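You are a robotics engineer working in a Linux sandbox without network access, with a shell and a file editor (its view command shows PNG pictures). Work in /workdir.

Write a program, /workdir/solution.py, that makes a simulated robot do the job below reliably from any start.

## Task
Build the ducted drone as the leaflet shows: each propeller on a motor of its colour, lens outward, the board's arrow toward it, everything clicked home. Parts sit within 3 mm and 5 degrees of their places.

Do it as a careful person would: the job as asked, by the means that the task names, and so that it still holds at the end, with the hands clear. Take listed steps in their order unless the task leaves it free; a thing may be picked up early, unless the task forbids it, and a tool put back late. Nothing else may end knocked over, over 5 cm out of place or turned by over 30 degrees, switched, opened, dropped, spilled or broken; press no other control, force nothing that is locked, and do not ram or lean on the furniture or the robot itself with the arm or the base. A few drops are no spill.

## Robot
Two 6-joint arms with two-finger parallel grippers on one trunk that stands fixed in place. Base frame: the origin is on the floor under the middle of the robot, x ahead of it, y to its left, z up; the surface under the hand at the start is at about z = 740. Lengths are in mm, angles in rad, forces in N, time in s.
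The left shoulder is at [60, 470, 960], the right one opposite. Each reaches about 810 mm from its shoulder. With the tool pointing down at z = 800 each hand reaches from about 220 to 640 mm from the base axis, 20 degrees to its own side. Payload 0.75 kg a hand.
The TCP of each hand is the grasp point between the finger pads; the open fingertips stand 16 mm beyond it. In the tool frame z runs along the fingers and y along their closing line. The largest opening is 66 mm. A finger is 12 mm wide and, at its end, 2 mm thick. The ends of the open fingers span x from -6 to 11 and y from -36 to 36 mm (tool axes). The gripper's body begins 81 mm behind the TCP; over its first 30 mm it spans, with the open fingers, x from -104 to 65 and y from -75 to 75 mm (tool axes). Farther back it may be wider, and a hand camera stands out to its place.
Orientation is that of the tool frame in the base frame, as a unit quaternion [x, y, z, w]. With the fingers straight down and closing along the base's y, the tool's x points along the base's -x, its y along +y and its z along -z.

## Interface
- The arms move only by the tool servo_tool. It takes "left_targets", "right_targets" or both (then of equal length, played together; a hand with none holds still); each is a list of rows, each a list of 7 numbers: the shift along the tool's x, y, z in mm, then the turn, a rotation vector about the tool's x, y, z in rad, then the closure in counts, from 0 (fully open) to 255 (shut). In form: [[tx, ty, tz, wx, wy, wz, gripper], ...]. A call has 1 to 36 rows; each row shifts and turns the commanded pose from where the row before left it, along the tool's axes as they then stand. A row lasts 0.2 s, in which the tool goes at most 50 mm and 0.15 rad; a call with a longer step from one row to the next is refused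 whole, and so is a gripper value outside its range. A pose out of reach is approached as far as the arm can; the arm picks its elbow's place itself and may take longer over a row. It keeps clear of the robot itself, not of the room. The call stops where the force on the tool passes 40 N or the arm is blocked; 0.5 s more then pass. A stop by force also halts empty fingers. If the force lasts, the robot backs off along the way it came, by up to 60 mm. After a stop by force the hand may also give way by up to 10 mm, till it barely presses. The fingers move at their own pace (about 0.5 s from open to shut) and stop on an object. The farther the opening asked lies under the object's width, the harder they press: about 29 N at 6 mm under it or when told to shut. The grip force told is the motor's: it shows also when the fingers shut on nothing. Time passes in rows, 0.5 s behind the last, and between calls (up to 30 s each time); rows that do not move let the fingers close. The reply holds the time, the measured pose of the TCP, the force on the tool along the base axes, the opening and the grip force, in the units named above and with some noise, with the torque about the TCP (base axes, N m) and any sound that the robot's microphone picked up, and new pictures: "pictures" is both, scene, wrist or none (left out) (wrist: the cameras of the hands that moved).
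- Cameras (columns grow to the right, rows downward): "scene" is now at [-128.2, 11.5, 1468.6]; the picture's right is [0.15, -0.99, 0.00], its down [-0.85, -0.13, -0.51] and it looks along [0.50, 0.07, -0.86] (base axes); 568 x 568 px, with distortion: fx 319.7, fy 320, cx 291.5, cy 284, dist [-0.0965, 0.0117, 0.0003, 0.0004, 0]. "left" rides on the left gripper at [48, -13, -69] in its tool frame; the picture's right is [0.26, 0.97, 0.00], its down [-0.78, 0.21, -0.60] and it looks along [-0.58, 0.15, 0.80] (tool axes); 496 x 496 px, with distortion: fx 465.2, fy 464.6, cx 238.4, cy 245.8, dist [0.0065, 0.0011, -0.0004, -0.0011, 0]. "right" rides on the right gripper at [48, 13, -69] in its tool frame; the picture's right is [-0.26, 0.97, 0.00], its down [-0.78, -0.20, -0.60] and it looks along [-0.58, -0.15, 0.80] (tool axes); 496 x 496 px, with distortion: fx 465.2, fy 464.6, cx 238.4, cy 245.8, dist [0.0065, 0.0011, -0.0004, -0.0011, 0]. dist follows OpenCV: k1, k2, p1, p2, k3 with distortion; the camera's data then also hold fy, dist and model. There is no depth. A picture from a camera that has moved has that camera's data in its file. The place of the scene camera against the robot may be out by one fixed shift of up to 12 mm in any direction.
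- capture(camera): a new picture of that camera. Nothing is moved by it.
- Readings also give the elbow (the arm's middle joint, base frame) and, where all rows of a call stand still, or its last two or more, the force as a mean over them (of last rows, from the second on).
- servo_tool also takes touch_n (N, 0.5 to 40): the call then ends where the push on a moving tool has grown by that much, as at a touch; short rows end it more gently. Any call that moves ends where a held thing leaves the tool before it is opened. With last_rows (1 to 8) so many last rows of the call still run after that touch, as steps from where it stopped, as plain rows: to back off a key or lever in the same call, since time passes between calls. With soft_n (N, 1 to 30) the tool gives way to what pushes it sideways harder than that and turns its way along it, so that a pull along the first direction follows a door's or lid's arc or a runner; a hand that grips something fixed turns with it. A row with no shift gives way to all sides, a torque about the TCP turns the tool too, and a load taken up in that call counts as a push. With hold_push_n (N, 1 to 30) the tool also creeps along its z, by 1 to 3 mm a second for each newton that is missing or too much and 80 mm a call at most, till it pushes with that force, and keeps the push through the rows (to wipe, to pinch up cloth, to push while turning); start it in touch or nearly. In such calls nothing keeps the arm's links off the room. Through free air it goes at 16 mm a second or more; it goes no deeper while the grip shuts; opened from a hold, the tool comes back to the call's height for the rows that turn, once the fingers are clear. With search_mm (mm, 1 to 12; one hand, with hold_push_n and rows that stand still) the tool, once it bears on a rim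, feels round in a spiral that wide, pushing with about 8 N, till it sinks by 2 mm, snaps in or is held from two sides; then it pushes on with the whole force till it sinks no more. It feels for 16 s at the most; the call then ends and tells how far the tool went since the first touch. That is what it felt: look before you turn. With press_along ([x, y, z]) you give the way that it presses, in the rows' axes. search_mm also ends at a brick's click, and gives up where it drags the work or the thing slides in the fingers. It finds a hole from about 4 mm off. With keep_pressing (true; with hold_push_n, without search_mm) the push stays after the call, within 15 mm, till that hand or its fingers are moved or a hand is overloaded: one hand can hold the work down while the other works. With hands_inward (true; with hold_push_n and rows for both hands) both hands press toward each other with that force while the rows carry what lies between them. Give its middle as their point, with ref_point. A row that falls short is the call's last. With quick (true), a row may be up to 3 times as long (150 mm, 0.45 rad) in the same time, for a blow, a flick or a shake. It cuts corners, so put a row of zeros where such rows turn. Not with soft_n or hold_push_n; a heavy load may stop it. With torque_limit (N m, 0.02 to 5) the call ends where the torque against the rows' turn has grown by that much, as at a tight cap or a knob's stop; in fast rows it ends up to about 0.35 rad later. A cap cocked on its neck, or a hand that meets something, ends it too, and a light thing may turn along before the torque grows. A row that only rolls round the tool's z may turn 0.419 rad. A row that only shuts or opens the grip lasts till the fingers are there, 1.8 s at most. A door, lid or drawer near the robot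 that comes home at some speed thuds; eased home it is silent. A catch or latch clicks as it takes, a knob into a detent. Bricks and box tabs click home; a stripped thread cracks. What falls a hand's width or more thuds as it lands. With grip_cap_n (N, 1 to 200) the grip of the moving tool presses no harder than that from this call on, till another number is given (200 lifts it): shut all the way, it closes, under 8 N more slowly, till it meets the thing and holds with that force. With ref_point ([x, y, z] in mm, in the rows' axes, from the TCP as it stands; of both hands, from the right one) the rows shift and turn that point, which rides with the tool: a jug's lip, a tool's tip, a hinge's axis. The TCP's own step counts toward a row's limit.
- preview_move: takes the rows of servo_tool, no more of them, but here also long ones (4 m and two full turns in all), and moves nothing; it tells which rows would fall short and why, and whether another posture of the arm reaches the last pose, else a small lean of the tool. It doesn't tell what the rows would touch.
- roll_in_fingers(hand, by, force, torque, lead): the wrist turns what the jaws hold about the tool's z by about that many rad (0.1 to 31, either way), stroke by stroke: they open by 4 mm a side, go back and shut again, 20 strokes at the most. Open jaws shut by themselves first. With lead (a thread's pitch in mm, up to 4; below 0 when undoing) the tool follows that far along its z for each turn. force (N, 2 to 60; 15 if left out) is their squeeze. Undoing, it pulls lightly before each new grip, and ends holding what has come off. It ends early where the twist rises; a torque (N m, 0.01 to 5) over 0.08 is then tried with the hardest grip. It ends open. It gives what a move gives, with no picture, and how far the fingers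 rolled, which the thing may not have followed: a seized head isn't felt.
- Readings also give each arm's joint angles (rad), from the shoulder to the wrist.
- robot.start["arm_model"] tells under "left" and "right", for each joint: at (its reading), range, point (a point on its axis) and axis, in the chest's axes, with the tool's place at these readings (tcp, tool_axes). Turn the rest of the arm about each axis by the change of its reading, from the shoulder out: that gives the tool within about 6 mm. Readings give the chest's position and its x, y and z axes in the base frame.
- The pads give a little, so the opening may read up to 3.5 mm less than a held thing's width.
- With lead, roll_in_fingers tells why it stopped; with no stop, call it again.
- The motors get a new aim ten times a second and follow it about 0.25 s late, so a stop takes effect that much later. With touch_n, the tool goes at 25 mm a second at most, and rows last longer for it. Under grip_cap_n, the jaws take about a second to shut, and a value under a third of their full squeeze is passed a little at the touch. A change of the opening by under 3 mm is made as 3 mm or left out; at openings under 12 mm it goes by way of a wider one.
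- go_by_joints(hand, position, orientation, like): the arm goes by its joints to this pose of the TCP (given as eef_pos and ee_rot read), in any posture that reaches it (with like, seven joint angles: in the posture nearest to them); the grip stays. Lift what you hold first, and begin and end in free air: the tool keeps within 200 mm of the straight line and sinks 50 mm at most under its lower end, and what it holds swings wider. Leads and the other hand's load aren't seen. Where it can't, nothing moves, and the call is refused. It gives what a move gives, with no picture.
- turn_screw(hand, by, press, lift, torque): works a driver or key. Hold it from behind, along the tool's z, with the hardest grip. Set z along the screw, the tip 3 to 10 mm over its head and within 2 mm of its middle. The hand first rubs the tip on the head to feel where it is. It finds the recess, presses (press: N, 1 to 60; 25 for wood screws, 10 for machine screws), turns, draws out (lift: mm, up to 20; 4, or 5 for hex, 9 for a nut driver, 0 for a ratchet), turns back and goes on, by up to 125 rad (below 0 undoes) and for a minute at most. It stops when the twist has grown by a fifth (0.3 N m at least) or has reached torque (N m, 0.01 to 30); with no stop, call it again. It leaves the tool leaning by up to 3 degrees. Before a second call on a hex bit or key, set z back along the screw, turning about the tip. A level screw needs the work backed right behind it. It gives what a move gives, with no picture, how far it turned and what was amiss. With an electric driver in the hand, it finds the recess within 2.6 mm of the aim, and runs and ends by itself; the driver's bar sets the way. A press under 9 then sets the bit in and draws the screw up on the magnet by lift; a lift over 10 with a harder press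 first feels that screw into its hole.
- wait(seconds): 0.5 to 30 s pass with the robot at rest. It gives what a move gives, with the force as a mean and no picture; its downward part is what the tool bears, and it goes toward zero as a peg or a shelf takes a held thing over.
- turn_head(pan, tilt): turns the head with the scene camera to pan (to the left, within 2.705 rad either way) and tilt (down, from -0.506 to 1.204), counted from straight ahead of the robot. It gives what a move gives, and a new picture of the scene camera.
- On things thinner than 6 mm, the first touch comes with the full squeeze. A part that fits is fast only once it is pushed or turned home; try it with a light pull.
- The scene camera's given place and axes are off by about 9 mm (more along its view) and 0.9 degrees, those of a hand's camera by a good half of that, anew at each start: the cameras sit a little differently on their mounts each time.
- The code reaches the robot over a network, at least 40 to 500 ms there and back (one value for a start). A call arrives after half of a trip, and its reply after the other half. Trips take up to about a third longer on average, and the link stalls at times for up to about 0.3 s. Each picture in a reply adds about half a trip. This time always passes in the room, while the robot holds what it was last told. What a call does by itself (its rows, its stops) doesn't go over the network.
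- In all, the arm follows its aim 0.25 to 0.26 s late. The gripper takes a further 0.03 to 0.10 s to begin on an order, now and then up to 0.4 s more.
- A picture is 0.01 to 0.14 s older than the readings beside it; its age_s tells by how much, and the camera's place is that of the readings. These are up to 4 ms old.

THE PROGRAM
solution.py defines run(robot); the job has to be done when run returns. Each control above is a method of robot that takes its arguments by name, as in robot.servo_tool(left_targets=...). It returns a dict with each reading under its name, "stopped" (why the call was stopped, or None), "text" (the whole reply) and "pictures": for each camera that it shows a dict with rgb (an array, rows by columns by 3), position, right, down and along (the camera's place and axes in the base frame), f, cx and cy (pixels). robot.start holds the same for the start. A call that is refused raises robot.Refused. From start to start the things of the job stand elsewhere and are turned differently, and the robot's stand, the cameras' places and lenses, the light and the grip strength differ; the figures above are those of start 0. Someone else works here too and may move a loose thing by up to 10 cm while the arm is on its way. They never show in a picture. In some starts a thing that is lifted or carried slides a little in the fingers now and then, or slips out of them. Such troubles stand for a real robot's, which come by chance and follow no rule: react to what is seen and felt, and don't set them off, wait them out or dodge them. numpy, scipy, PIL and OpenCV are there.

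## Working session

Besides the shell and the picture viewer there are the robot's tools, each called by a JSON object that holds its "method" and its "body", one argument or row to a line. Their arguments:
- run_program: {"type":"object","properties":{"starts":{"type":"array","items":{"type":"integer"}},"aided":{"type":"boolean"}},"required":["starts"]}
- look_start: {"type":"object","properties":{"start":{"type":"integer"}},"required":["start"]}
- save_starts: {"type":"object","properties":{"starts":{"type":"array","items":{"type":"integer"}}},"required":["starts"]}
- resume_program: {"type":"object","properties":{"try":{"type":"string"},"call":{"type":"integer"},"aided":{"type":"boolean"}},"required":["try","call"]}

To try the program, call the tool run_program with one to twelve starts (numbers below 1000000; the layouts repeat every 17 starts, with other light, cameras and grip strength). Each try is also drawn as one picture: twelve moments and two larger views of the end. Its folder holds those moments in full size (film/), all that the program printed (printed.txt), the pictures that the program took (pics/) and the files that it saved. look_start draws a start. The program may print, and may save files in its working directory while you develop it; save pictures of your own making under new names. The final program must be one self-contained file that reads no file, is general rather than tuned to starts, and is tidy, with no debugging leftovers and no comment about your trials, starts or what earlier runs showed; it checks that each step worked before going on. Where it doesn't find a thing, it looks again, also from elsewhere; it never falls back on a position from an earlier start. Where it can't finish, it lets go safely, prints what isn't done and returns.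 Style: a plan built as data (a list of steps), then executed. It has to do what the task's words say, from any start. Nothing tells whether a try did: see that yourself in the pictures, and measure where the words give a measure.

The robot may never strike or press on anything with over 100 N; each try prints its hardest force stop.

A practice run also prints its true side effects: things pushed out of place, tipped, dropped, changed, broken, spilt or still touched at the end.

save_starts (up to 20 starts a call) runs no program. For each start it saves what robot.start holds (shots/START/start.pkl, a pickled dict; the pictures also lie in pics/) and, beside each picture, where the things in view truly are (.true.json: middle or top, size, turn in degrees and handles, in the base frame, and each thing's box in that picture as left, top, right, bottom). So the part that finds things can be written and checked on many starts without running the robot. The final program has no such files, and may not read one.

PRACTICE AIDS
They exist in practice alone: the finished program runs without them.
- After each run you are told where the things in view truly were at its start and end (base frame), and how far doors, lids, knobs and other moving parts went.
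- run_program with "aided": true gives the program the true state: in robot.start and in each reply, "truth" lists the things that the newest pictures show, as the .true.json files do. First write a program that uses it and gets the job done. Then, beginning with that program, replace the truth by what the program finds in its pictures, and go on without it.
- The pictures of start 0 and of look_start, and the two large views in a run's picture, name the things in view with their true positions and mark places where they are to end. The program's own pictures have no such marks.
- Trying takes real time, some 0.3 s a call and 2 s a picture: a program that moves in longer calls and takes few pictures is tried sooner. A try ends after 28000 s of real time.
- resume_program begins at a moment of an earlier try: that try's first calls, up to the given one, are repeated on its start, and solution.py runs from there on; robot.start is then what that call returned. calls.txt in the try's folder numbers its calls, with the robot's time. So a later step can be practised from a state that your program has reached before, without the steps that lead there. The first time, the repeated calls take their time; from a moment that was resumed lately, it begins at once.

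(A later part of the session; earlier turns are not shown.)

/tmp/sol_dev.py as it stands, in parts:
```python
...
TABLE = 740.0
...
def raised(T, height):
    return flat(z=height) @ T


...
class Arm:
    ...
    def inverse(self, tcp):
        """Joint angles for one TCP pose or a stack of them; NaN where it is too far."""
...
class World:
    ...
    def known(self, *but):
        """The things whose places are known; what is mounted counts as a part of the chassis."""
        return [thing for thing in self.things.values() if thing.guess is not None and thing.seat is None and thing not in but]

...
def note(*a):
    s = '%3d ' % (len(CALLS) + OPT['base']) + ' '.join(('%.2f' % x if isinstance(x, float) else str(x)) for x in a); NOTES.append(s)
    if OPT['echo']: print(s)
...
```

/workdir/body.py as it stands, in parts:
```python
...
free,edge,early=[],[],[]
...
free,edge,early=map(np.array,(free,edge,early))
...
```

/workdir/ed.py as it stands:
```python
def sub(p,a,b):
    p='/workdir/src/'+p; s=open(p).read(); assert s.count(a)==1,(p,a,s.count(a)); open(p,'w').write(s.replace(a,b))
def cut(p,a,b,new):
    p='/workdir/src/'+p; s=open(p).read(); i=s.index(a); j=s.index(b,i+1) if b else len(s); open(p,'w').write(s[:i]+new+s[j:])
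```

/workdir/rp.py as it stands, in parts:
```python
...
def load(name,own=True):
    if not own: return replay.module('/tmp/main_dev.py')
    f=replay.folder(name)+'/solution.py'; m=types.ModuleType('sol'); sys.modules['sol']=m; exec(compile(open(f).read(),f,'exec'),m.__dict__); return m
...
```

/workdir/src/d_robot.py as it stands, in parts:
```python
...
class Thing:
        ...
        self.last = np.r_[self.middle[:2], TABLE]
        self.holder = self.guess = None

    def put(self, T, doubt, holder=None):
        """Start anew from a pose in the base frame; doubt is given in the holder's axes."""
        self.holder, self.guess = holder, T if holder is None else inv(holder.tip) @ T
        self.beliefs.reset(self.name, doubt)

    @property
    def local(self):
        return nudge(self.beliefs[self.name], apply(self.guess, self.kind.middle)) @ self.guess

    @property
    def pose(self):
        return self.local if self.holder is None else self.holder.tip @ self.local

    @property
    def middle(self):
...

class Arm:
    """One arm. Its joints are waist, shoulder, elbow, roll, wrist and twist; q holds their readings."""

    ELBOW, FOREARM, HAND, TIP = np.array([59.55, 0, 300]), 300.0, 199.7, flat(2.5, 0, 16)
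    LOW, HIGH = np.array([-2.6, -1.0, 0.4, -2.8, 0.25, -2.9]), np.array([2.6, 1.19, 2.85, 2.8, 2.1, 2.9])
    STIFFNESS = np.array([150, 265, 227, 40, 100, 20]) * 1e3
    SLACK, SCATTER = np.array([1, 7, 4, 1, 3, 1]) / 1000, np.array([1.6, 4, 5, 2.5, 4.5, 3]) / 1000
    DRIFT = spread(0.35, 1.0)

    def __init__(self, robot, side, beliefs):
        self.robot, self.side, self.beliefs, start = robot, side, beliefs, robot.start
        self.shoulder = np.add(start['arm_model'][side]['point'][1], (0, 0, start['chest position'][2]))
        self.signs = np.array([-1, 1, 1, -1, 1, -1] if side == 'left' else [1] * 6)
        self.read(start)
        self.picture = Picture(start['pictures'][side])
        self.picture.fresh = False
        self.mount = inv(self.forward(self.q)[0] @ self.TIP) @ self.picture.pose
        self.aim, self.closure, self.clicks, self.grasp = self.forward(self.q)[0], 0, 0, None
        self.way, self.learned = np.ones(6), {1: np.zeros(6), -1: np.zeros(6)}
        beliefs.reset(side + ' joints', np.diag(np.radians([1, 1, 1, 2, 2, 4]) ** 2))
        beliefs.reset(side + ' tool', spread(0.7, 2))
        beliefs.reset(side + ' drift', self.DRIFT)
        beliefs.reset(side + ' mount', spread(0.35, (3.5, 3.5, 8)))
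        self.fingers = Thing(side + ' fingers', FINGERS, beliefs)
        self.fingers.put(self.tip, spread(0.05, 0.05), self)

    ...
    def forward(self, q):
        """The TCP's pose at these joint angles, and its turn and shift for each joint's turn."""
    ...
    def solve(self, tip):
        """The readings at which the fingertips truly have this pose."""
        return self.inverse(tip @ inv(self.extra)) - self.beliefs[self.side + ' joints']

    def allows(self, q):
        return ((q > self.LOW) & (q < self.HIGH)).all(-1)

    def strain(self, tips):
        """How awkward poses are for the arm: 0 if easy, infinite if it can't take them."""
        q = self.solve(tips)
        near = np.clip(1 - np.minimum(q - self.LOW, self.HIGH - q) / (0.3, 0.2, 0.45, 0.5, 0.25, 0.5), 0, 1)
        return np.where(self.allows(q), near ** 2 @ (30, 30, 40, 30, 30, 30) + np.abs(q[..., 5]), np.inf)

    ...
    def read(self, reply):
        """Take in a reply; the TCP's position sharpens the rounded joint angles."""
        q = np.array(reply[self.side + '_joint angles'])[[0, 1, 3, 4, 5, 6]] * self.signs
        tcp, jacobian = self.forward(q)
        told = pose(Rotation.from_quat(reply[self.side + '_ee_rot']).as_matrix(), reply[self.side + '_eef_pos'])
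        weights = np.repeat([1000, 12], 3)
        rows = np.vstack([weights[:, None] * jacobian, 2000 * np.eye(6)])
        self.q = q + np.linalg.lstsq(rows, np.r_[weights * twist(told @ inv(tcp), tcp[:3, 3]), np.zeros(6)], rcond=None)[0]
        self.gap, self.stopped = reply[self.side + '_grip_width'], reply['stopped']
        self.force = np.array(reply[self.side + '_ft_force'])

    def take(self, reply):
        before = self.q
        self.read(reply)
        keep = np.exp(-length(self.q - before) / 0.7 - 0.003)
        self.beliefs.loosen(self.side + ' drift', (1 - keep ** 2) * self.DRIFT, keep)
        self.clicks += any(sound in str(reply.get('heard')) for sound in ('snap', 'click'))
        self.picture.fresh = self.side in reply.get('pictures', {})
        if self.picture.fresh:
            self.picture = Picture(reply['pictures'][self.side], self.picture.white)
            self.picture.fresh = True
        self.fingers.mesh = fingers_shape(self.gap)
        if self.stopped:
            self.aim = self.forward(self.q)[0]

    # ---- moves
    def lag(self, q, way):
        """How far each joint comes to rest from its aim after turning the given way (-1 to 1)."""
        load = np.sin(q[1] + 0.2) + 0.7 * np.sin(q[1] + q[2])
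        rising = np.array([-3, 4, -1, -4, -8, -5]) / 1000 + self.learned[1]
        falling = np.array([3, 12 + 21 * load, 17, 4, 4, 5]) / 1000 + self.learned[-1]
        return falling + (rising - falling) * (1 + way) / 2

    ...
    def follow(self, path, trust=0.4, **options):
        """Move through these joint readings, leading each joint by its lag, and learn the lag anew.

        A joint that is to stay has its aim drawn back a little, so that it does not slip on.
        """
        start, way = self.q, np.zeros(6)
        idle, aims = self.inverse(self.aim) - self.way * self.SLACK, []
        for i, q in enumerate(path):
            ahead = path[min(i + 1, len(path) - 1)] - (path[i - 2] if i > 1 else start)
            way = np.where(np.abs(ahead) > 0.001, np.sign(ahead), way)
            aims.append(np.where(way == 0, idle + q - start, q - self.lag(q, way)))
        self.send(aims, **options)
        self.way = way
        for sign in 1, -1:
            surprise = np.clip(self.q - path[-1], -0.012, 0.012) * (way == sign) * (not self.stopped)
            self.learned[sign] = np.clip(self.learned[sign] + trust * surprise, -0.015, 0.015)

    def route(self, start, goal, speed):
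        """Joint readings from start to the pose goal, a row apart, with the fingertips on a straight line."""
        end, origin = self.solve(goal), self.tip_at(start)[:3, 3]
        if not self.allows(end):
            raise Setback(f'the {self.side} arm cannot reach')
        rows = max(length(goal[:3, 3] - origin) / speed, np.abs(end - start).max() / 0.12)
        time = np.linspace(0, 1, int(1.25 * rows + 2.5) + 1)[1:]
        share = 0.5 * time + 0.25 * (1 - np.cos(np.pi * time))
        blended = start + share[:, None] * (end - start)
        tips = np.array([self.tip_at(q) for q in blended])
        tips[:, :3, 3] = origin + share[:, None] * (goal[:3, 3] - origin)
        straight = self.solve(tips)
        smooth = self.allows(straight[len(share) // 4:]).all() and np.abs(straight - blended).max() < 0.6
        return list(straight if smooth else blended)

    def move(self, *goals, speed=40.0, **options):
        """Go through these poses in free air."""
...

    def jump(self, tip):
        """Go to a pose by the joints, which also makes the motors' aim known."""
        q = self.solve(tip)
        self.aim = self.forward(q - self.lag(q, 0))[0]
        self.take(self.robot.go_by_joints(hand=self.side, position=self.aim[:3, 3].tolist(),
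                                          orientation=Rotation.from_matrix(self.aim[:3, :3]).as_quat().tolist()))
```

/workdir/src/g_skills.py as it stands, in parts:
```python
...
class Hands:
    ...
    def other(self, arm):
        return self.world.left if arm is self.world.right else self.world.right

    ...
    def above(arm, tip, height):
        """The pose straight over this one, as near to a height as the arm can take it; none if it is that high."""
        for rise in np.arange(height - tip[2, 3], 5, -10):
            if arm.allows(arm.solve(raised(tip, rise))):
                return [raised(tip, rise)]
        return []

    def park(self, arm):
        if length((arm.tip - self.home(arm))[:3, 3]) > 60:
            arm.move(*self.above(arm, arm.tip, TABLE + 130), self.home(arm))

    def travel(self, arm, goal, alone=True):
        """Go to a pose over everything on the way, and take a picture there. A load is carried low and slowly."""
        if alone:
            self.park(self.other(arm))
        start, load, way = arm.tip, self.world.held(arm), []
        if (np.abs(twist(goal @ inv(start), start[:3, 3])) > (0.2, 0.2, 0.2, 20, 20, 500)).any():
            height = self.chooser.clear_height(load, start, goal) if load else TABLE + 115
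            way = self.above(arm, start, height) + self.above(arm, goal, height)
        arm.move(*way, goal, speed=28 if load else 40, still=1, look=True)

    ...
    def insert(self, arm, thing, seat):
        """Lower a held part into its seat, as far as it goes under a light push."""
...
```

```bash
cd /workdir; cat src/b_shapes.py src/c_pictures.py
```

```text
# ====================================================================== shapes
PLAIN, LIGHT, BLACK, SLATE, DULL, WHITE, PINK, GREEN, YELLOW, GOLD, BLUE, RED, PURPLE = range(13)
HUES = {PINK: (337, 15), GREEN: (112, 30), YELLOW: (45, 14), GOLD: (37, 16), BLUE: (203, 18), RED: (3, 14),
        PURPLE: (272, 24)}
SHADES = {BLACK: 0, SLATE: 2, DULL: 3, LIGHT: 4, WHITE: 4}


class Mesh:
    """Quads with a material each, and the edges between them with the quad on either side."""

    def __init__(self, points, quads, material, edges, sides):
        self.points, self.quads, self.material, self.edges, self.sides = points, quads, material, edges, sides
        corners = points[quads]
        normals = np.cross(corners[:, 2] - corners[:, 0], corners[:, 3] - corners[:, 1])
        self.normals = normals / (np.linalg.norm(normals, axis=1, keepdims=True) + 1e-12)
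        self.heights = (self.normals * corners[:, 0]).sum(1)

    def moved(self, T):
        return Mesh(apply(T, self.points), self.quads, self.material, self.edges, self.sides)

    def at(self, x=0.0, y=0.0, z=0.0, degrees=0.0):
        return self.moved(flat(x, y, z, degrees))

    def cloud(self):
        """Points along all edges, a few millimetres apart."""
        a, b = self.points[self.edges].transpose(1, 0, 2)
        count = np.ceil(np.linalg.norm(b - a, axis=1) / 3 + 1e-6).astype(int)
        edge = np.repeat(np.arange(len(a)), count)
        share = (np.arange(len(edge)) - np.repeat(np.cumsum(count) - count, count)) / count[edge]
        points = a[edge] + share[:, None] * (b - a)[edge]
        return points[np.unique(np.round(points / 3), axis=0, return_index=True)[1]]


def loft(loops, materials):
    """A skin over closed loops that run anticlockwise, from the underside to the top."""
    loops = np.array(loops, float)
    bands, n = len(loops) - 1, loops.shape[1]
    b, i = np.divmod(np.arange(bands * n), n)
    here, on = b * n + i, b * n + (i + 1) % n
    edges = np.r_[np.c_[here, on], np.c_[here, here + n]]
    sides = np.r_[np.c_[here, (here - n) % (bands * n)], np.c_[here, b * n + (i - 1) % n]]
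    return Mesh(loops.reshape(-1, 3), np.c_[here, on, on + n, here + n],
                np.repeat(np.broadcast_to(materials, bands), n), edges, sides)


def join(meshes):
    points = np.cumsum([0] + [len(m.points) for m in meshes])
    quads = np.cumsum([0] + [len(m.quads) for m in meshes])
    return Mesh(np.vstack([m.points for m in meshes]), np.vstack([m.quads + a for m, a in zip(meshes, points)]),
                np.hstack([m.material for m in meshes]), np.vstack([m.edges + a for m, a in zip(meshes, points)]),
                np.vstack([m.sides + a for m, a in zip(meshes, quads)]))


def lathe(profile, materials, n=24):
    """A turned body from (radius, height) pairs."""
    a = np.arange(n) * 2 * np.pi / n
    swell = 1 + (np.pi / n) ** 2 / 3
    return loft([np.c_[swell * r * np.cos(a), swell * r * np.sin(a), np.full(n, z)] for r, z in profile], materials)


def block(half_x, half_y, radius, profile, materials):
    """A body with a rounded oblong section from (inset, height) pairs; an inset of None closes it."""
    per = 4 if radius else 1
    a = np.radians(np.repeat([0, 90, 180, 270], per) + np.tile(np.linspace(0, 90, per), 4))
    sx, sy = np.repeat([1, -1, -1, 1], per), np.repeat([1, 1, -1, -1], per)
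    loops = []
    for inset, z in profile:
        if inset is None:
            loops.append(np.tile([0, 0, z], (len(a), 1)))
        else:
            r = max(radius - inset, 0.01) if radius else 0
            loops.append(np.c_[sx * (half_x - inset - r) + r * np.cos(a), sy * (half_y - inset - r) + r * np.sin(a),
                               np.full(len(a), z)])
    return loft(loops, materials)


def box(half_x, half_y, low, high, materials, radius=0.0):
    return block(half_x, half_y, radius, [(None, low), (0, low), (0, high), (None, high)], materials)


def cylinder(radius, low, high, materials, n=24):
    return lathe([(0, low), (radius, low), (radius, high), (0, high)], materials, n)


def patch(corners, z, material):
    loop = np.c_[np.array(corners, float), np.full(len(corners), z)]
    middle = np.tile(loop.mean(0), (len(loop), 1))
    return loft([middle, loop, middle], material)


def oblong(half_x, half_y):
    return [(half_x, half_y), (-half_x, half_y), (-half_x, -half_y), (half_x, -half_y)]


# Each part has its underside at z = 0 and x toward the drone's nose.
MOTORS = {(47, 64): PINK, (47, -64): GREEN, (-47, 64): GREEN, (-47, -64): PINK}
NOSE, TAIL, DECK, BELL_TOP, POCKET = 57.0, -56.0, 7.0, 19.7, 26.0


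def chassis_shape():
    top = [PLAIN, PLAIN, SLATE]
    frame = block(13.1, 14.1, 0, [(2.5, 0), (0, 0), (0, 5.2), (1.1, 5.2), (2.5, 3.8), (2.5, 0)], YELLOW)
    socket = lathe([(4.7, 0), (7.5, 0), (7.5, 9), (5.8, 9), (4.7, 7.9), (4.7, 0)], GOLD)
    parts = [box(71, 21, -4, 0, top, 6).at(1), frame.at(NOSE), socket.at(TAIL)]
    for (x, y), colour in MOTORS.items():
        pod = [lathe([(37.4, -4), (42.85, -4), (42.85, 0), (37.4, 0), (37.4, -4)], top + [PLAIN], 48),
               cylinder(4, -DECK, -4, PLAIN, 6), cylinder(10.3, -4, 0, PLAIN, 12), cylinder(8.2, 0, 3.6, PLAIN, 12),
               lathe([(0, 3.6), (9.2, 3.6), (9.2, 10.7), (7.2, 12.7), (0, 12.7)], colour), cylinder(1, 12.7, 20, PLAIN, 6)]
        for turn, half in (0, 32), (120, 19.2), (-120, 19.2):
            spoke = join([box(half, 3.55, -4, 0, top).at(half), box(1.5, 3.5, 0, 6, PLAIN).at(38.5)])
            pod.append(spoke.at(degrees=heading((-x, -y)) + turn))
        parts += [join(pod).at(x, y), cylinder(1.2, 0, 11, PLAIN, 6).at(*np.sign([x, y]) * 10),
                  box(2, 1.5, 0, 9, PLAIN).at(*np.sign([x, y]) * (31.5, 14.5))]
    return join(parts).at(z=DECK)


def board_shape():
    grommet = lathe([(0, 4.3), (3.04, 4.3), (3.04, 6.5), (2.54, 7), (0, 7)], RED, 16)
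    return join([box(14.5, 14.5, 2.7, 4.3, PLAIN, 2.5), box(5.5, 5.5, 4.3, 5.7, BLACK),
                 patch([(5.2, 0), (-0.1, 4.5), (-0.1, -4.5)], 5.8, WHITE), patch(oblong(2.6, 1.6), 5.8, WHITE).at(-2.6)]
                + [grommet.at(x, y) for x, y in oblong(10, 10)])


def camera_shape():
    profile = [(None, 0), (1.8, 0), (0.5, 0.5), (0, 1.8), (0, 24.2), (0.5, 25.5), (1.8, 26), (None, 26)]
    return join([block(10, 11, 1.8, profile, YELLOW), cylinder(6.8, 0, 8, BLACK).moved(pose(ry(np.pi / 2), (10, 0, 15.7)))])


def canopy_shape():
    parts = [block(38, 19, 2, [(None, 0), (0, 0), (0, 18), (1, 19), (None, 19)], [PLAIN, DULL, WHITE, WHITE]),
             block(32.05, 18.1, 0, [(2.5, 19), (0, 19), (0, 26.2), (1.1, 26.2), (2.5, 24.8), (2.5, 19)], WHITE)]
    vent = patch(oblong(1.2, 4), 19.1, BLACK).moved(pose(rx(np.pi / 2), (0, 0, 8)))
    half = join([patch(oblong(2.5, 5), 19.2, GOLD).at(20)] + [vent.at(x) for x in range(-18, 19, 6)])
    return join(parts + [half, half.at(degrees=180)])


def antenna_shape():
    return join([lathe([(0, 0), (3, 0), (3.8, 0.8), (3.8, 12), (0, 12)], GOLD, 16), cylinder(2.2, 12, 35, BLACK, 10),
                 lathe([(0, 35), (5.7, 35), (7.8, 37.1), (7.8, 52.9), (5.7, 55), (0, 55)], PURPLE)])


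def propeller_shape(colour, hand):
    pitch, loops = rx(hand * np.radians(19)), []
    for r, half in (4.5, 0), (4.5, 2.7), (11, 5.5), (18, 6.7), (25, 6), (32, 4.4), (35.5, 3), (37.5, 0):
        thick = 0.6 if half else 0
        loops.append(np.array([(r, half, 0), (r, 0, thick), (r, -half, 0), (r, 0, -thick)]) @ pitch.T + (0, 0, 4.6))
    blade = loft(loops, colour)
    hub = lathe([(0, 0), (5.35, 0), (5.35, 9), (1.05, 9), (0, 9)], [colour, colour, colour, PLAIN])
    return join([hub, blade, blade.at(degrees=180)])


def duct_shape():
    return lathe([(40, 0), (42.5, 0), (43, 24), (40, 24), (40, 0)], BLUE, 64)


def battery_shape():
    profile = [(None, -29), (1, -29), (0, -28), (0, -26.8), (0, 26.8), (0, 28), (1, 29), (None, 29)]
    return block(12, 15, 1.6, profile, [PLAIN] * 3 + [RED] + [PLAIN] * 3).moved(pose(ry(np.pi / 2), (0, 0, 12)))


def tray_shape(half_x, half_y, stands=()):
    tile = patch(oblong(half_x / 5 - 0.6, half_y / 5 - 0.6), 5, SLATE)
    floor = [tile.at((half_x - 3) * i / 5, (half_y - 3) * j / 5) for i in range(-4, 5, 2) for j in range(-4, 5, 2)]
    walls = [box(half / 5, 1.5, 0, 11, SLATE).at(half * i / 5, away - 1.5).at(degrees=turn) for i in range(-4, 5, 2)
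             for half, away, turns in ((half_x, half_y, (0, 180)), (half_y, half_x, (90, 270))) for turn in turns]
    return join(floor + walls + [cylinder(radius, 5, top, PLAIN, 8).at(x, y) for x, y, radius, top in stands])


def fingers_shape(gap):
    sections = [(-76, -32, 24, 4.5, 30, 30), (-63, -30, 24.3, 4.5, 30, 30), (-52.6, -23.7, 15.2, 5.1, 25.4, 20),
                (0, -5, 5, -0.07, 1.65, 1.65)]
    loops = [[(front, inner, z), (front, outer, z), (back, outer_back, z), (back, inner, z)]
             for z, back, front, inner, outer, outer_back in sections]
    loops = np.array([[(0, 10, -76)] * 4] + loops + [[(0, 1, 0)] * 4]) + (0, gap / 2, 0)
    return join([loft(side, [PLAIN] * 3 + [BLACK] * 2) for side in (loops, loops[:, ::-1] * (1, -1, 1))])


# ====================================================================== pictures
class Picture:
    """An undistorted, white-balanced picture. pose is the camera's as the robot gives it."""

    def __init__(self, data, white=None):
        self.K = np.array([[data['f'], 0, data['cx']], [0, data.get('fy', data['f']), data['cy']], [0, 0, 1.0]])
        self.focal, self.centre = self.K[[0, 1], [0, 1]], self.K[:2, 2]
        u, _, v = np.linalg.svd(np.array([data['right'], data['down'], data['along']]).T)
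        self.pose = pose(u @ v, data['position'])
        distortion = np.array(data.get('dist', np.zeros(5)), float)
        rgb = cv2.undistort(np.ascontiguousarray(data['rgb']), self.K, distortion).astype(np.float32)
        self.size = np.array(rgb.shape[1::-1])
        self.white = self.colour_cast(rgb) if white is None else white
        self.rgb = cv2.GaussianBlur(rgb / self.white.astype(np.float32), (0, 0), 0.7)
        hsv = cv2.cvtColor(self.rgb / 255, cv2.COLOR_RGB2HSV)
        self.hue, self.vivid = hsv[..., 0], hsv[..., 1] * hsv[..., 2] / (hsv[..., 2] + 0.047)
        self.maps = {PLAIN: np.log(self.rgb.mean(2) + 15)}

    @staticmethod
    def colour_cast(rgb):
        small = cv2.resize(rgb, (62, 62), interpolation=cv2.INTER_AREA).reshape(-1, 3)
        top = small.max(1)
        grey = small[(np.ptp(small, axis=1) < 0.2 * top) & (top > 50) & (top < 245)]
        return np.median(grey / grey.mean(1, keepdims=True), axis=0) if len(grey) > 50 else np.ones(3)

    def likeness(self, material):
        """How much each pixel looks like a coloured material (0 to 1); for PLAIN, the log of its brightness."""
        if material not in self.maps:
            hue, width = HUES[material]
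            off = np.abs((self.hue - hue + 180) % 360 - 180)
            self.maps[material] = np.clip((self.vivid - 0.13) / 0.3, 0, 1) * np.clip(2 - off / width * 1.3, 0, 1)
        return self.maps[material]

    def project(self, points):
        return points[..., :2] / points[..., 2:] * self.focal + self.centre

    def rays(self, pixels):
        slopes = (np.asarray(pixels, float) - self.centre) / self.focal
        return np.concatenate([slopes, np.ones(slopes.shape[:-1] + (1,))], -1)

    def shows(self, point, margin=0.0):
        return point[2] > 3 and bool((np.abs(self.project(point) - self.size / 2) < self.size / 2 - margin).all())


def sample(image, pixels):
    xy = pixels.reshape(len(pixels), -1, 2).astype(np.float32)
    values = cv2.remap(image, xy[..., 0], xy[..., 1], cv2.INTER_LINEAR, borderMode=cv2.BORDER_REPLICATE)
    return values.reshape(pixels.shape[:-1] + image.shape[2:])


class Layer:
    """Meshes given in a camera's frame, as that camera sees them."""

    def __init__(self, picture, meshes):
        self.picture = picture
        corners, planes, material = [np.zeros((0, 4, 2))], [np.zeros((0, 3))], [np.zeros(0, int)]
        for mesh in meshes:
            shown = (mesh.heights < -1e-6) & (mesh.points[mesh.quads][..., 2].min(1) > 3)
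            corners.append(picture.project(mesh.points[mesh.quads[shown]]))
            planes.append(mesh.normals[shown] / mesh.heights[shown, None])
            material.append(mesh.material[shown])
        self.corners, self.planes, self.material = np.vstack(corners), np.vstack(planes), np.hstack(material)
        self.low, self.high = self.corners.min(1).astype(np.float32), self.corners.max(1).astype(np.float32)

    def behind(self, pixels):
        """Material and depth at each pixel; the table lies behind everything."""
        material, depth = np.full(len(pixels), LIGHT), np.full(len(pixels), np.inf)
        near = np.nonzero((self.high > pixels.min(0)).all(1) & (self.low < pixels.max(0)).all(1))[0]
        x, y, low, high = *pixels.astype(np.float32).T[..., None], self.low[near], self.high[near]
        p, f = np.nonzero((x >= low[:, 0]) & (x <= high[:, 0]) & (y >= low[:, 1]) & (y <= high[:, 1]))
        a = self.corners[near[f]] - pixels[p, None]
        b = np.roll(a, -1, axis=1)
        hit = (a[..., 0] * b[..., 1] - a[..., 1] * b[..., 0] <= 1e-9).all(1)
        p, f = p[hit], near[f[hit]]
        z = 1 / (self.planes[f] * self.picture.rays(pixels[p])).sum(1)
        order = np.argsort(-z)
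        material[p[order]], depth[p[order]] = self.material[f[order]], z[order]
        return material, depth

    def mask(self, materials):
        image = np.zeros(self.picture.size[::-1], np.uint8)
        for corners in self.corners[np.isin(self.material, materials)]:
            cv2.fillConvexPoly(image, np.round(np.clip(corners, -3000, 3000)).astype(np.int32), 1)
        return image


def contrast(inner, outer):
    """The map in which the border of two materials shows (-1: none), and the sign of the step there (0: faint)."""
    if {inner, outer} == {YELLOW, GOLD} or inner == outer:
        return -1, 0
    if inner in HUES or outer in HUES:
        return (inner, -1) if inner in HUES else (outer, 1)
    if inner in SHADES and outer in SHADES:
        return PLAIN, np.sign(int((SHADES[outer] - SHADES[inner]) / 2))
    return -1, 0


CONTRASTS = np.array([[contrast(a, b) for b in range(PURPLE + 1)] for a in range(PURPLE + 1)])


class Outline:
    """Points along the borders of a mesh that should show in a picture, in front of and behind the scenery."""

    def __init__(self, mesh, scenery, spacing):
        picture = self.picture = scenery.picture
        front, materials = (mesh.heights < 0)[mesh.sides], mesh.material[mesh.sides]
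        borders = (front[:, 0] != front[:, 1]) | (front.all(1) & (materials[:, 0] != materials[:, 1]))
        ends = mesh.points[mesh.edges[borders]]
        ends = ends[ends[..., 2].min(1) > 20]
        along = np.diff(picture.project(ends), axis=1)[:, 0]
        lengths = np.linalg.norm(along, axis=1)
        total = np.r_[0, np.cumsum(np.minimum(lengths, 1500))]
        marks = np.arange(spacing / 2, total[-1], spacing)
        e = np.searchsorted(total, marks) - 1
        t = (marks - total[e]) / (total[e + 1] - total[e])
        t = t * ends[e, 0, 2] / (t * ends[e, 0, 2] + (1 - t) * ends[e, 1, 2])
        self.points = ends[e, 0] + t[:, None] * (ends[e, 1] - ends[e, 0])
        self.pixels, self.normals = picture.project(self.points), along[e, ::-1] * (-1, 1) / lengths[e, None]
        self.map = self.sign = self.within = np.zeros(len(e), int)
        self.keep(((self.pixels > 5) & (self.pixels < picture.size - 6)).all(1))
        if len(self):
            beside = np.vstack([self.pixels + side * self.normals for side in (-2.5, -0.3, 0.3, 2.5)])
            (own, own_depth), (other, other_depth) = Layer(picture, [mesh]).behind(beside), scenery.behind(beside)
            mine = (own_depth < other_depth + 3).reshape(4, -1)
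            material = np.where(mine.ravel(), own, other).reshape(4, -1)
            depth = np.where(mine.ravel(), own_depth, other_depth).reshape(4, -1)
            (self.map, self.sign), self.within = CONTRASTS[material[1], material[2]].T, mine.all(0)
            self.keep((depth[1:3].max(0) > 0.988 * self.points[:, 2]) & mine[1:3].any(0) & (self.map >= 0)
                      & (material[0] == material[1]) & (material[2] == material[3]))

    def __len__(self):
        return len(self.points)

    def keep(self, which):
        self.points, self.pixels, self.normals = self.points[which], self.pixels[which], self.normals[which]
        self.map, self.sign, self.within = self.map[which], self.sign[which], self.within[which]

    def read(self, pixels):
        """Each point's map at its own row of pixels, signed so that it should rise along the normal."""
        values = np.zeros(pixels.shape[:-1], np.float32)
        for which in set(self.map):
            values[self.map == which] = sample(self.picture.likeness(which), pixels[self.map == which])
        return np.where(self.sign[:, None] < 0, -values, values)

    def best_shift(self, reach):
        """The shift in pixels that lays the outline best on the picture's edges, and the score there."""
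        if len(self) < 6:
            return np.zeros(2), 0.0
        self.keep(np.linspace(0, len(self) - 1, min(120, len(self))).astype(int))
        grid = float(np.clip(np.ptp(self.pixels, axis=0).max() / 30, 1.5, 3.5))
        span = np.arange(-(reach // grid), reach // grid + 1) * grid
        shifts = np.stack(np.meshgrid(span, span), -1).reshape(-1, 2)
        pixels, across = self.pixels[:, None] + shifts, 1.1 * grid * self.normals[:, None]
        rise = self.read(pixels + across) - self.read(pixels - across)
        rise = np.where(self.sign[:, None] == 0, np.minimum(np.abs(rise), 0.25), np.clip(rise, -0.2, 0.6)) / 0.6
        score = np.where(self.map == PLAIN, 0.7, 1.0) @ rise / len(self)
        best = np.argmax(score * (1 - 0.1 * (shifts ** 2).sum(1) / reach ** 2))
        return shifts[best], float(score[best])

    def find_edges(self, reach):
        """The distance along each normal to the picture's edge, and how clear that edge is (0 to 1)."""
        span = np.arange(-reach - 4, reach + 4.01, 0.5)
        values = self.read(self.pixels[:, None] + span[:, None] * self.normals[:, None])
        steps, at = np.array([values[:, 12:-4] - values[:, 4:-12], values[:, 14:-2] - values[:, 2:-14]]), span[8:-8]
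        rise = np.where(self.sign[:, None] == 0, np.abs(steps), steps).min(0)
        peak = rise >= ndimage.maximum_filter1d(rise, 3, axis=1)
        best = np.argmax(peak * np.minimum(rise, 0.35 + 0.3 * rise) * np.exp(-0.5 * (at / (0.9 * reach)) ** 2), axis=1)
        offset, near = at[best], np.arange(-3, 3.01, 0.5)
        for _ in range(2):
            colours = sample(self.picture.rgb, self.pixels[:, None] + (offset[:, None] + near)[..., None] * self.normals[:, None])
            step = colours[:, -2:].mean(1) - colours[:, :2].mean(1)
            axis = step - 0.7 * step.mean(1, keepdims=True) * (self.map != PLAIN)[:, None]
            slope = np.clip(np.diff((colours * axis[:, None]).sum(2), axis=1), 0, None) ** 2
            offset = offset + slope @ (near[1:] - 0.25) / (slope.sum(1) + 1e-9)
        return offset, np.clip((rise[np.arange(len(best)), best] - 0.08) / 0.25, 0, 1)

    def slopes(self, about):
        """How far each point moves along its normal, in pixels, for a small turn round a point and a shift."""
        normals = self.normals * self.picture.focal
        shift = np.c_[normals, -(normals * self.points[:, :2]).sum(1) / self.points[:, 2]] / self.points[:, 2:]
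        return np.c_[np.cross(self.points - about, shift), shift]


Fit = namedtuple('Fit', 'pose info hits share merit')


def fit(mesh, scenery, expected, doubt, about, start):
    """Lay a mesh on the picture's edges. doubt is the covariance of its expected pose, for turns round about."""
    T, trust = start, np.linalg.inv(doubt)
    for reach in 11, 6, 4, 3:
        outline = Outline(mesh.moved(T), scenery, 6 if reach > 5 else 3.5)
        if len(outline) < 6:
            return Fit(T, np.zeros((6, 6)), 0, 0.0, 0.0)
        (offset, clear), sure = outline.find_edges(reach), outline.sign != 0
        slopes, gone, step = outline.slopes(about), twist(T @ inv(expected), about), np.zeros(6)
        for scale in np.geomspace(reach, max(0.8, reach / 5), 6):
            weight = np.where(sure, 0.5, 0.2) * clear / (1 + ((offset - slopes @ step) / scale) ** 2) ** 2 / max(1, scale / 2) ** 2
            info = slopes.T @ (weight[:, None] * slopes)
            step = np.linalg.solve(info + trust, slopes.T @ (weight * offset) - trust @ gone)
        T = nudge(step, about) @ T
    misfit = np.abs(offset - slopes @ step)
    hit, votes = (clear > 0.2) & (misfit < 1.5), sure * (1 + outline.within)
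    merit = (np.minimum(2 * clear, 1) / (1 + misfit ** 2) * np.where(sure, 1, 0.4) - 0.4 * sure).sum()
    DEBUG.update(outline=outline, offset=np.where(clear > 0.2, offset, np.nan))  # dev
    return Fit(T, info, int(hit.sum()), float(hit @ votes / max(votes.sum(), 8)), float(merit))


def first_guess(mesh, scenery, expected, doubt, about):
    """A pose near enough for a fit: the best of all shifts in the picture and of the two likeliest other changes."""
    outline, picture = Outline(mesh.moved(expected), scenery, 5), scenery.picture
    if len(outline) < 6:
        return expected
    root = np.linalg.cholesky(doubt)
    moves = outline.slopes(about) @ root
    shifts = np.linalg.solve(outline.normals.T @ outline.normals + 0.02 * len(outline) * np.eye(2), outline.normals.T @ moves)
    _, sizes, modes = np.linalg.svd((moves - outline.normals @ shifts) / np.sqrt(len(outline)), full_matrices=False)
    blur = length(shifts)
    if blur < 3 and sizes[0] < 2:
        return expected
    ranges = [np.arange(-n, n + 1) * 4.5 / size for size in sizes[:2] for n in [min(int(0.5 * size + 0.3), 5)]]
    trials = [nudge(root @ (np.array(amounts) @ modes[:2]), about) @ expected
              for amounts in itertools.product(*ranges) if length(amounts) < 3.2]
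    found = [Outline(mesh.moved(T), scenery, 5).best_shift(min(2.5 * blur + 5, 110)) for T in trials]
    best = np.argmax([score for _, score in found])
    ray = picture.rays(picture.project(about) + found[best][0])
    DEBUG.update(blur=blur, trials=len(trials))  # dev
    return pose(rot(np.cross(about / length(about), ray / length(ray)))) @ trials[best]
```

```bash
cd /workdir; cat body2.py; cat m_probe.py; cat plan_test.py; cat t4.py; cat nv.sh ed.py
```

```text
from body import *
from scipy.optimize import least_squares
np.set_printoptions(precision=0,suppress=True)
def clear(p,T):
    X,Z=p[:2]; b=p[2:].reshape(-1,4); b=np.vstack([b,b*(1,-1,1,1)])
    c=np.einsum('nij,kj->nki',T[:,:3,:3],b[:,:3])+T[:,None,:3,3]
    dx,dz=c[...,0]-X,c[...,2]-Z
    d=np.where((dx>0)&(dz>0),np.hypot(dx,dz),np.maximum(dx,dz))
    return (d-b[:,3]).min(1)
F=np.concatenate([free,edge@np.eye(4)+np.array([[0,0,0,0],[0,0,0,0],[0,0,0,25],[0,0,0,0.]])])
F=F[F[:,0,3]<330]
best=None
for seed in range(30):
    rng=np.random.default_rng(seed)
    b=np.array([[0,30,-5,25],[0,35,-50,35],[50,20,-70,35],[-80,20,-100,35],[0,55,-100,40],[0,0,-160,50]],float)+rng.normal(0,10,(6,4))
    p0=np.r_[175+rng.normal(0,10),830+rng.normal(0,20),b.ravel()]
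    r=least_squares(lambda p:np.r_[clear(p,edge),np.minimum(clear(p,F),0),0.03*(p-p0)],p0,loss='soft_l1',f_scale=3,max_nfev=60)
    if best is None or r.cost<best.cost: best=r
p=best.x; print(best.cost,p[:2]); print(p[2:].reshape(-1,4))
e=clear(p,edge); print(np.percentile(e,[0,2,10,50,90,98,100]),np.percentile(clear(p,F),[0,1,3]))
for T,v in zip(edge,e):
    if v>7: print(T[:3,3],(A.inverse(T)*57.3),v.round())
def run(robot):
    w = World(robot); rng = np.random.default_rng(1); out = []
    for arm in w.arms: arm.jump(Hands.home(arm))
    t0 = time.time()
    while len(out) < 1500:
        arm = w.right if rng.random() < 0.85 else w.left; sg = -1 if arm is w.right else 1
        p = (rng.uniform(200, 400), -sg * rng.uniform(-650, 220), 750)
        tip = pointing_down(p, rng.uniform(0, 360), rng.uniform(-25, 42)); tcp = tip @ inv(arm.TIP); top = raised(tcp, 130)
        if not (arm.allows(arm.inverse(tcp)) and arm.allows(arm.inverse(top))): continue
        q0, q1 = arm.inverse(arm.aim), arm.inverse(top); here = arm.aim; rows = []
        for T in [arm.forward(q0 + (q1 - q0) * s)[0] for s in (0.2, 0.4, 0.6, 0.8, 1)] + [tcp]:
            d = inv(here) @ T; rows.append([*map(float, d[:3, 3]), *map(float, rotvec(d[:3, :3])), 0]); here = T
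        try: rep = robot.preview_move(**{arm.side + '_targets': rows})
        except robot.Refused as e: rep = dict(text='REFUSED ' + str(e))
        out.append((arm.side, tcp, rep['text']))
    print(time.time() - t0, rep.keys())
    pickle.dump(out, open('probe.pkl', 'wb'))
import replay,pickle,numpy as np,lay,time,sys
S=replay.module()
EDGE={0:235,1:223,2:233,3:277,4:253,5:246,6:230,7:273,8:219,9:257,10:217,11:278,12:244,13:241,14:237,15:247,16:217}
def world(s):
    class R: start=pickle.load(open(f'shots/{s}/start.pkl','rb'))
    w=S.World(R); T=lay.truth(s); w.edge=(0,EDGE[s])
    if not any(u['name']=='duct tray' for u in T): T.append(dict(name='duct tray',centre=list(np.mean([u['centre'] for u in T if u['name']=='duct'],0)),yaw=-92,foot_top_z=[740]))
    for t in w.things.values():
        key=t.name.rstrip(' 1234'); u=[u for u in T if u['name'].endswith(key)][0]; T.remove(u)
        P=S.flat(*u['centre'][:2],u['foot_top_z'][0],u['yaw']-(0 if 'prop' in key else 90))
        if key=='antenna': P=S.flat(*u['centre'],u['yaw']-90)@S.pose(S.ry(np.radians(85 if u['tilt']==90 else u['tilt'])))@S.flat(z=-27.5)
        if key=='nose camera': P=P@S.flat(-4)
        t.put(P,t.kind.doubt)
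    w.orient_tray()
    return w
def lean(tr,P): return np.degrees(np.arccos(-(P@tr.grasp.tip)[2,2]))
if __name__=='__main__':
  for s in range(17):
    w=world(s); c=S.Chooser(w); t0=time.time(); tr,gain,block,swept=c.workplace(); print(s,S.NOTES[-1][14:],'lean %.0f'%lean(tr,tr.target),[b.name for b in block],'%.1fs'%(time.time()-t0))
    w.chassis.put(tr.target,S.spread(1,1)); C=tr.target; o=[]
    for b in block:
        poses,costs=c.rest_places(b,swept); t2=c.transfer(b,b.kind.holds,poses,costs); o.append('clear %.0f'%t2.cost); b.put(t2.target,S.spread(1,1))
    mot=list(S.MOTORS)
    for n,seats in [('flight board',[S.flat(z=7)]),('nose camera',[S.flat(57,0,7)]),('canopy',[S.flat(0,0,7,d) for d in (0,180)]),('antenna',[S.flat(-56,0,7)])]+[(n,[S.flat(*m,19.7,d) for d in range(0,180,15)]) for n,m in zip(('pink propeller 1','green propeller 1','green propeller 2','pink propeller 2'),mot)]+[('duct %d'%(i+1),[S.flat(*m,7,d) for d in range(0,360,15)]) for i,m in enumerate(mot)]+[('battery',[S.flat(0,0,26,d) for d in (0,180)])]:
        t=w.things[n]; seats=[C@x for x in seats]
        tr=c.taking(t,seats); x=''
        if tr.cost>60:
            f,d=c.preparation(t,seats); x='[%.0f>%s %.0f/%.0f]'%(tr.cost,f.name[:3],d.cost,lean(d,f.pose) if d.arm else -1)
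            if d.arm: f.put(d.target,S.spread(1,1)); tr=c.taking(t,seats)
        if n=='antenna' and tr.arm: tr=tr._replace(target=seats[0])
        o.append(n[:3]+x+(' %s%.0f/%.0f'%(tr.arm.side[0],tr.cost,lean(tr,tr.target)) if tr.arm else ' NONE')); t.put(tr.target if tr.arm else seats[0],S.spread(1,1))
    print('    ',' | '.join(o),'%.1fs'%(time.time()-t0))
from plan_test import *
for s in range(17):
    w=world(s); c=S.Chooser(w); C=c.workplace()[0].target; w.chassis.put(C,S.spread(1,1))
    for n,T in ('nose camera',S.flat(57,0,7)),('canopy',S.flat(z=7)),('flight board',S.flat(z=7)): w.mount(w.things[n],T)
    t=w.things['antenna']; t0=time.time(); seats=C@np.array([S.flat(-56,0,7,d) for d in S.ROUND])
    tr=c.taking(t,seats); giver=tr.arm; taker=w.left if giver is w.right else w.right
    t.put(giver.tip@S.inv(tr.grasp.tip),S.spread(1,1),giver); giver.gap=4; giver.grasp=tr.grasp
    aside=c.placing(t,*c.rest_places(t)).cost
    m=c.meeting(t,giver,taker,seats)
    t.put(taker.tip@S.inv(m.grasp.tip),S.spread(1,1),taker); taker.grasp=m.grasp; p=c.placing(t,seats)
    print(s,giver.side,'aside %.0f meet %.0f'%(aside,m.cost),S.describe(m.target),'lean %.0f place %.0f aside %.0f'%(lean(m,np.eye(4)),p.cost,c.placing(t,*c.rest_places(t)).cost),'%.1fs'%(time.time()-t0))
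#!/bin/bash
# nv.sh run from to: short notes
grep -v "option\|turn \|trim\| align \|found" runs/$1/notes.txt | awk -v a=${2:-0} -v b=${3:-9999} '$1>=a && $1<=b' | grep -v "track.*share \(0.[56789]\|1.0\)" | sed 's/\[ */[/g; s/  */ /g' | cut -c1-${4:-150}
def sub(p,a,b):
    p='/workdir/src/'+p; s=open(p).read(); assert s.count(a)==1,(p,a,s.count(a)); open(p,'w').write(s.replace(a,b))
def cut(p,a,b,new):
    p='/workdir/src/'+p; s=open(p).read(); i=s.index(a); j=s.index(b,i+1) if b else len(s); open(p,'w').write(s[:i]+new+s[j:])
```

```bash
cd /workdir; cat body.py; cat > body3.py <<'E'
from body import *
from scipy.optimize import least_squares
np.set_printoptions(precision=0,suppress=True)
TIP=np.eye(4); TIP[:3,3]=(2.5,0,16)
def clear(p,T):
    X,Z=p[:2]; b=p[2:].reshape(-1,4); b=np.vstack([b,b*(1,-1,1,1)])
    c=np.einsum('nij,kj->nki',T[:,:3,:3],b[:,:3])+T[:,None,:3,3]
    dx,dz=c[...,0]-X,c[...,2]-Z
    d=np.hypot(np.maximum(dx,0),np.maximum(dz,0))
    return (d-b[:,3]).min(1)
F=np.concatenate([free,edge@np.eye(4)+np.array([[0,0,0,0],[0,0,0,0],[0,0,0,25],[0,0,0,0.]])])
F=F[F[:,0,3]<330]@TIP
ok=np.array([A.inverse(T)[2]<2.58 for T in edge]); E=edge[ok]@TIP
print(len(E),len(F))
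for n in 2,3,4:
  best=None
  for seed in range(20):
    rng=np.random.default_rng(seed)
    b=np.array([[0,30,-50,46],[-36,20,-190,116],[45,27,-100,32],[0,30,-10,30]],float)[:n]+rng.normal(0,10,(n,4))
    p0=np.r_[162+rng.normal(0,5),825+rng.normal(0,10),b.ravel()]
    r=least_squares(lambda p:np.r_[clear(p,E),np.minimum(clear(p,F),0),0.03*(p-p0)],p0,loss='soft_l1',f_scale=3,max_nfev=60)
    if best is None or r.cost<best.cost: best=r
  p=best.x; print(n,best.cost,p[:2]); print(p[2:].reshape(-1,4))
  e=clear(p,E); print(np.percentile(e,[0,2,10,50,90,98,100]),np.percentile(clear(p,F),[0,1,3]))
E
python body3.py
```

```text
import pickle,re,numpy as np,replay,cv2
S=replay.module()
class R: start=pickle.load(open('shots/8/start.pkl','rb'))
W=S.World(R); A=W.right
P=pickle.load(open('runs/013_start8/probe.pkl','rb')); M=np.diag([1,-1,1,1.])
free,edge,early=[],[],[]
for side,tcp,t in P:
    T=tcp if side=='right' else M@tcp@M
    m=re.search(r'row (\d+): the arm would.*?short by ([\d.]+)',t)
    if not m: free.append(T)
    elif m[1]=='6': edge.append(S.raised(T,float(m[2])))
    else: early.append(T)
free,edge,early=map(np.array,(free,edge,early))
if __name__=='__main__':
    print(len(free),len(edge),len(early))
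    img=np.full((1000,1500,3),255,np.uint8)
    for k,back in enumerate((0,110,200)):
        for L,col in (free,(200,200,200)),(edge,None),(early,(0,0,0)):
            for T in L:
                p=S.apply(T,(0,0,-back)); c=col or tuple(int(v) for v in cv2.applyColorMap(np.uint8([[np.clip((T[2,3]-760)*2.2,0,255)]]),cv2.COLORMAP_JET)[0,0])
                q=(int(k*500+p[0]),int(280-p[1])); cv2.circle(img,q,3,c,-1)
                if col is None and k==1: d=T[:2,0]*14; cv2.line(img,q,(int(q[0]+d[0]),int(q[1]-d[1])),c,1)
        cv2.circle(img,(k*500+60,750),8,(0,0,255),2)
        for x in (100,200,300): cv2.line(img,(k*500+x,0),(k*500+x,1000),(220,180,180),1)
    cv2.imwrite('v/m.png',img)
209 981
2 1907.0872366808546 [122. 801.]
[[  -2.   35.  -32.   83.]
 [  -7.   22. -123.  122.]]
[-39.  -9.  -4.  -0.   7.  14.  49.] [-24.  -4.   1.]
3 916.8473868194382 [111. 794.]
[[  -4.   33.  -29.   94.]
 [ -88.   59. -176.  110.]
 [ 196.  115.  -21.    0.]]
[-18.  -5.  -2.  -0.   4.   9.  14.] [-22.  -3.  -0.]
4 63.799068122963654 [314. 862.]
[[ 174.   60.  205. -300.]
 [ -33.   35. -224.   77.]
 [  -4.   48.  -21.    0.]
 [  -4.    1.   10.   -0.]]
[-0. -0. -0. -0. -0. -0.  0.] [-0. -0. -0.]
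```

```bash
cd /workdir; sed -i 's/d=np.hypot(np.maximum(dx,0),np.maximum(dz,0))/d=np.where((dx>0)\&(dz>0),np.hypot(dx,dz),np.maximum(dx,dz))/; s/0.03\*(p-p0)\]/0.03*(p-p0),2*(p[:2]-(162,825))]/; s/for n in 2,3,4:/for n in 2,3,4,5:/; s/\[0,30,-10,30\]\]/[0,30,-10,30],[5,19,30,25]]/' body3.py; python body3.py
```

```text
209 981
2 2113.602051878921 [151. 821.]
[[  -1.   32.  -35.   52.]
 [  -6.   19. -120.   88.]]
[-35.  -9.  -5.   1.   7.  13.  50.] [-21.  -5.   2.]
3 1738.833239916777 [148. 818.]
[[  -3.   32.  -38.   58.]
 [ -71.   35. -171.   87.]
 [  18.   31. -107.   65.]]
[-35.  -8.  -5.   0.   7.  11.  13.] [-22.  -3.   2.]
4 893.6629973212482 [162. 825.]
[[  -4.   38.  -60.   46.]
 [-109.   42. -110.   10.]
 [  32.   28. -106.   40.]
 [  -0.   30.  -16.   32.]]
[-29.  -6.  -3.   0.   3.   7.  15.] [-28.  -3.   1.]
5 847.4632587241144 [163. 825.]
[[  -3.   38.  -60.   45.]
 [-108.   41. -110.   10.]
 [  32.   28. -106.   40.]
 [  -1.   32.  -27.   34.]
 [  -0.   34.   -8.   24.]]
[-29.  -5.  -2.   0.   3.   7.  15.] [-29.  -3.   1.]
```

```bash
cd /workdir; cat > /tmp/e1.py <<'E'
from ed import *
sub('d_robot.py','''class Arm:
    """One arm.''','''HAND_BALLS = np.array([(x, side * y, z, radius) for side in (1, -1) for x, y, z, radius in
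                       ((0, 30, -16, 32), (-4, 38, -60, 46), (32, 28, -106, 40), (-109, 42, -110, 10))])
BASE_FRONT, BASE_TOP = 162.0, 825.0


def base_room(tips):
    """How far a hand at these poses stays from the robot's own base."""
    centres = tips[..., :3, :3] @ HAND_BALLS[:, :3].T + tips[..., :3, 3:]
    ahead, over = centres[..., 0, :] - BASE_FRONT, centres[..., 2, :] - BASE_TOP
    distance = np.where((ahead > 0) & (over > 0), np.hypot(ahead, over), np.maximum(ahead, over))
    return (distance - HAND_BALLS[:, 3]).min(-1)


class Arm:
    """One arm.''')
sub('d_robot.py','np.array([2.6, 1.19, 2.85, 2.8, 2.1, 2.9])','np.array([2.6, 1.19, 2.6, 2.8, 2.1, 2.9])')
cut('d_robot.py','''        q = self.solve(tips)
        near =''','''    @property
    def tip(self)''','''        q, room = self.solve(tips), base_room(raised(tips, -15))
        near = np.clip(1 - np.minimum(q - self.LOW, self.HIGH - q) / (0.3, 0.2, 0.3, 0.5, 0.25, 0.5), 0, 1)
        cost = near ** 2 @ (30, 30, 40, 30, 30, 30) + np.abs(q[..., 5]) + np.clip(30 - room, 0, None) ** 2 / 12
        return np.where(self.allows(q) & (room > 8), cost, np.inf)

''')
sub('d_robot.py','''        self.gap, self.stopped = reply[self.side + '_grip_width'], reply['stopped']
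''','''        self.gap = reply[self.side + '_grip_width']
        self.stopped = reply['stopped'] or next((key for key in reply if 'out of reach' in key), None)
''')
sub('d_robot.py','''        if self.stopped:
            self.aim = self.forward(self.q)[0]
''','''        if self.stopped:
            self.aim, self.astray = self.forward(self.q - self.lag(self.q, 0))[0], True
''')
sub('d_robot.py','''        self.way, self.learned = np.ones(6), {1: np.zeros(6), -1: np.zeros(6)}
''','''        self.way, self.learned, self.astray = np.ones(6), {1: np.zeros(6), -1: np.zeros(6)}, False
''')
sub('d_robot.py','''        self.way = way
        for sign in 1, -1:''','''        self.way = way
        self.astray |= trust > 0 and np.abs(self.q - path[-1]).max() > 0.035
        for sign in 1, -1:''')
sub('d_robot.py','''        straight = self.solve(tips)
''','''        lifts = np.arange(0, 90, 5)
        tips[:-1, 2, 3] += lifts[np.argmax([base_room(raised(tips[:-1], lift)) > 5 for lift in lifts], axis=0)]
        straight = self.solve(tips)
''')
cut('d_robot.py','''    def jump(self, tip):''',None,'''    def jump(self, tip):
        """Go to a pose by the joints, which also makes the motors' aim known."""
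        q = self.solve(tip)
        aim = self.forward(q - self.lag(q, 0))[0]
        reply = self.robot.go_by_joints(hand=self.side, position=aim[:3, 3].tolist(),
                                        orientation=Rotation.from_matrix(aim[:3, :3]).as_quat().tolist(),
                                        like=np.insert(q * self.signs, 2, 0).tolist())
        self.aim, self.astray, self.way = aim, False, np.zeros(6)
        self.take(reply)


''')
sub('g_skills.py','''            self.park(self.other(arm))
        start, load''','''            self.park(self.other(arm))
        if arm.astray:
            note('ASTRAY', arm.side)  # dev
            arm.move(*self.above(arm, arm.tip, TABLE + 90) or [arm.tip], speed=15)
            arm.jump(arm.tip)
        start, load''')
E
PYTHONPATH=$PYTHONPATH:. python /tmp/e1.py 2>&1 || (cp /tmp/e1.py ./e1.py; python e1.py; rm e1.py); grep -n "astray" src/*.py | wc -l; python - <<'E'
import pickle
for r in '012_start1','012_start8':
    L=pickle.load(open(f'/workdir/runs/{r}/log.pkl','rb'))
    for i,(n,k,d) in enumerate(L['calls']):
        if isinstance(d,dict) and any('reach' in key for key in d): print(r,i,[ (key,d[key]) for key in d if 'reach' in key]); break
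print(L['start']['arm_model']['left']['range'],L['start']['arm_model']['right']['range'], L['start']['left_joint angles'], L['start']['right_joint angles'])
E
```

```text
5
012_start1 175 [('right hand out of reach, approached as far as the arm can', "row 1 (row 1: the arm would meet the robot's body; short by 8.0 mm and 0.017 rad)")]
012_start8 9 [('right hand out of reach, approached as far as the arm can', "row 22 (row 22: the arm would meet the robot's body; short by 3.0 mm and 0.0 rad)")]
[[-3.05433, 3.05433], [-1.81514, 1.22173], [0.0, 0.0], [0.03491, 3.10669], [-3.05433, 3.05433], [-1.8326, 2.19911], [-3.05433, 3.05433]] [[-3.05433, 3.05433], [-1.81514, 1.22173], [0.0, 0.0], [0.03491, 3.10669], [-3.05433, 3.05433], [-1.8326, 2.19911], [-3.05433, 3.05433]] [0.946, 0.482, 0.0, 1.075, 0.002, 1.6, 0.942] [0.497, 0.318, 0.0, 1.405, 0.0, 1.435, 0.494]
```

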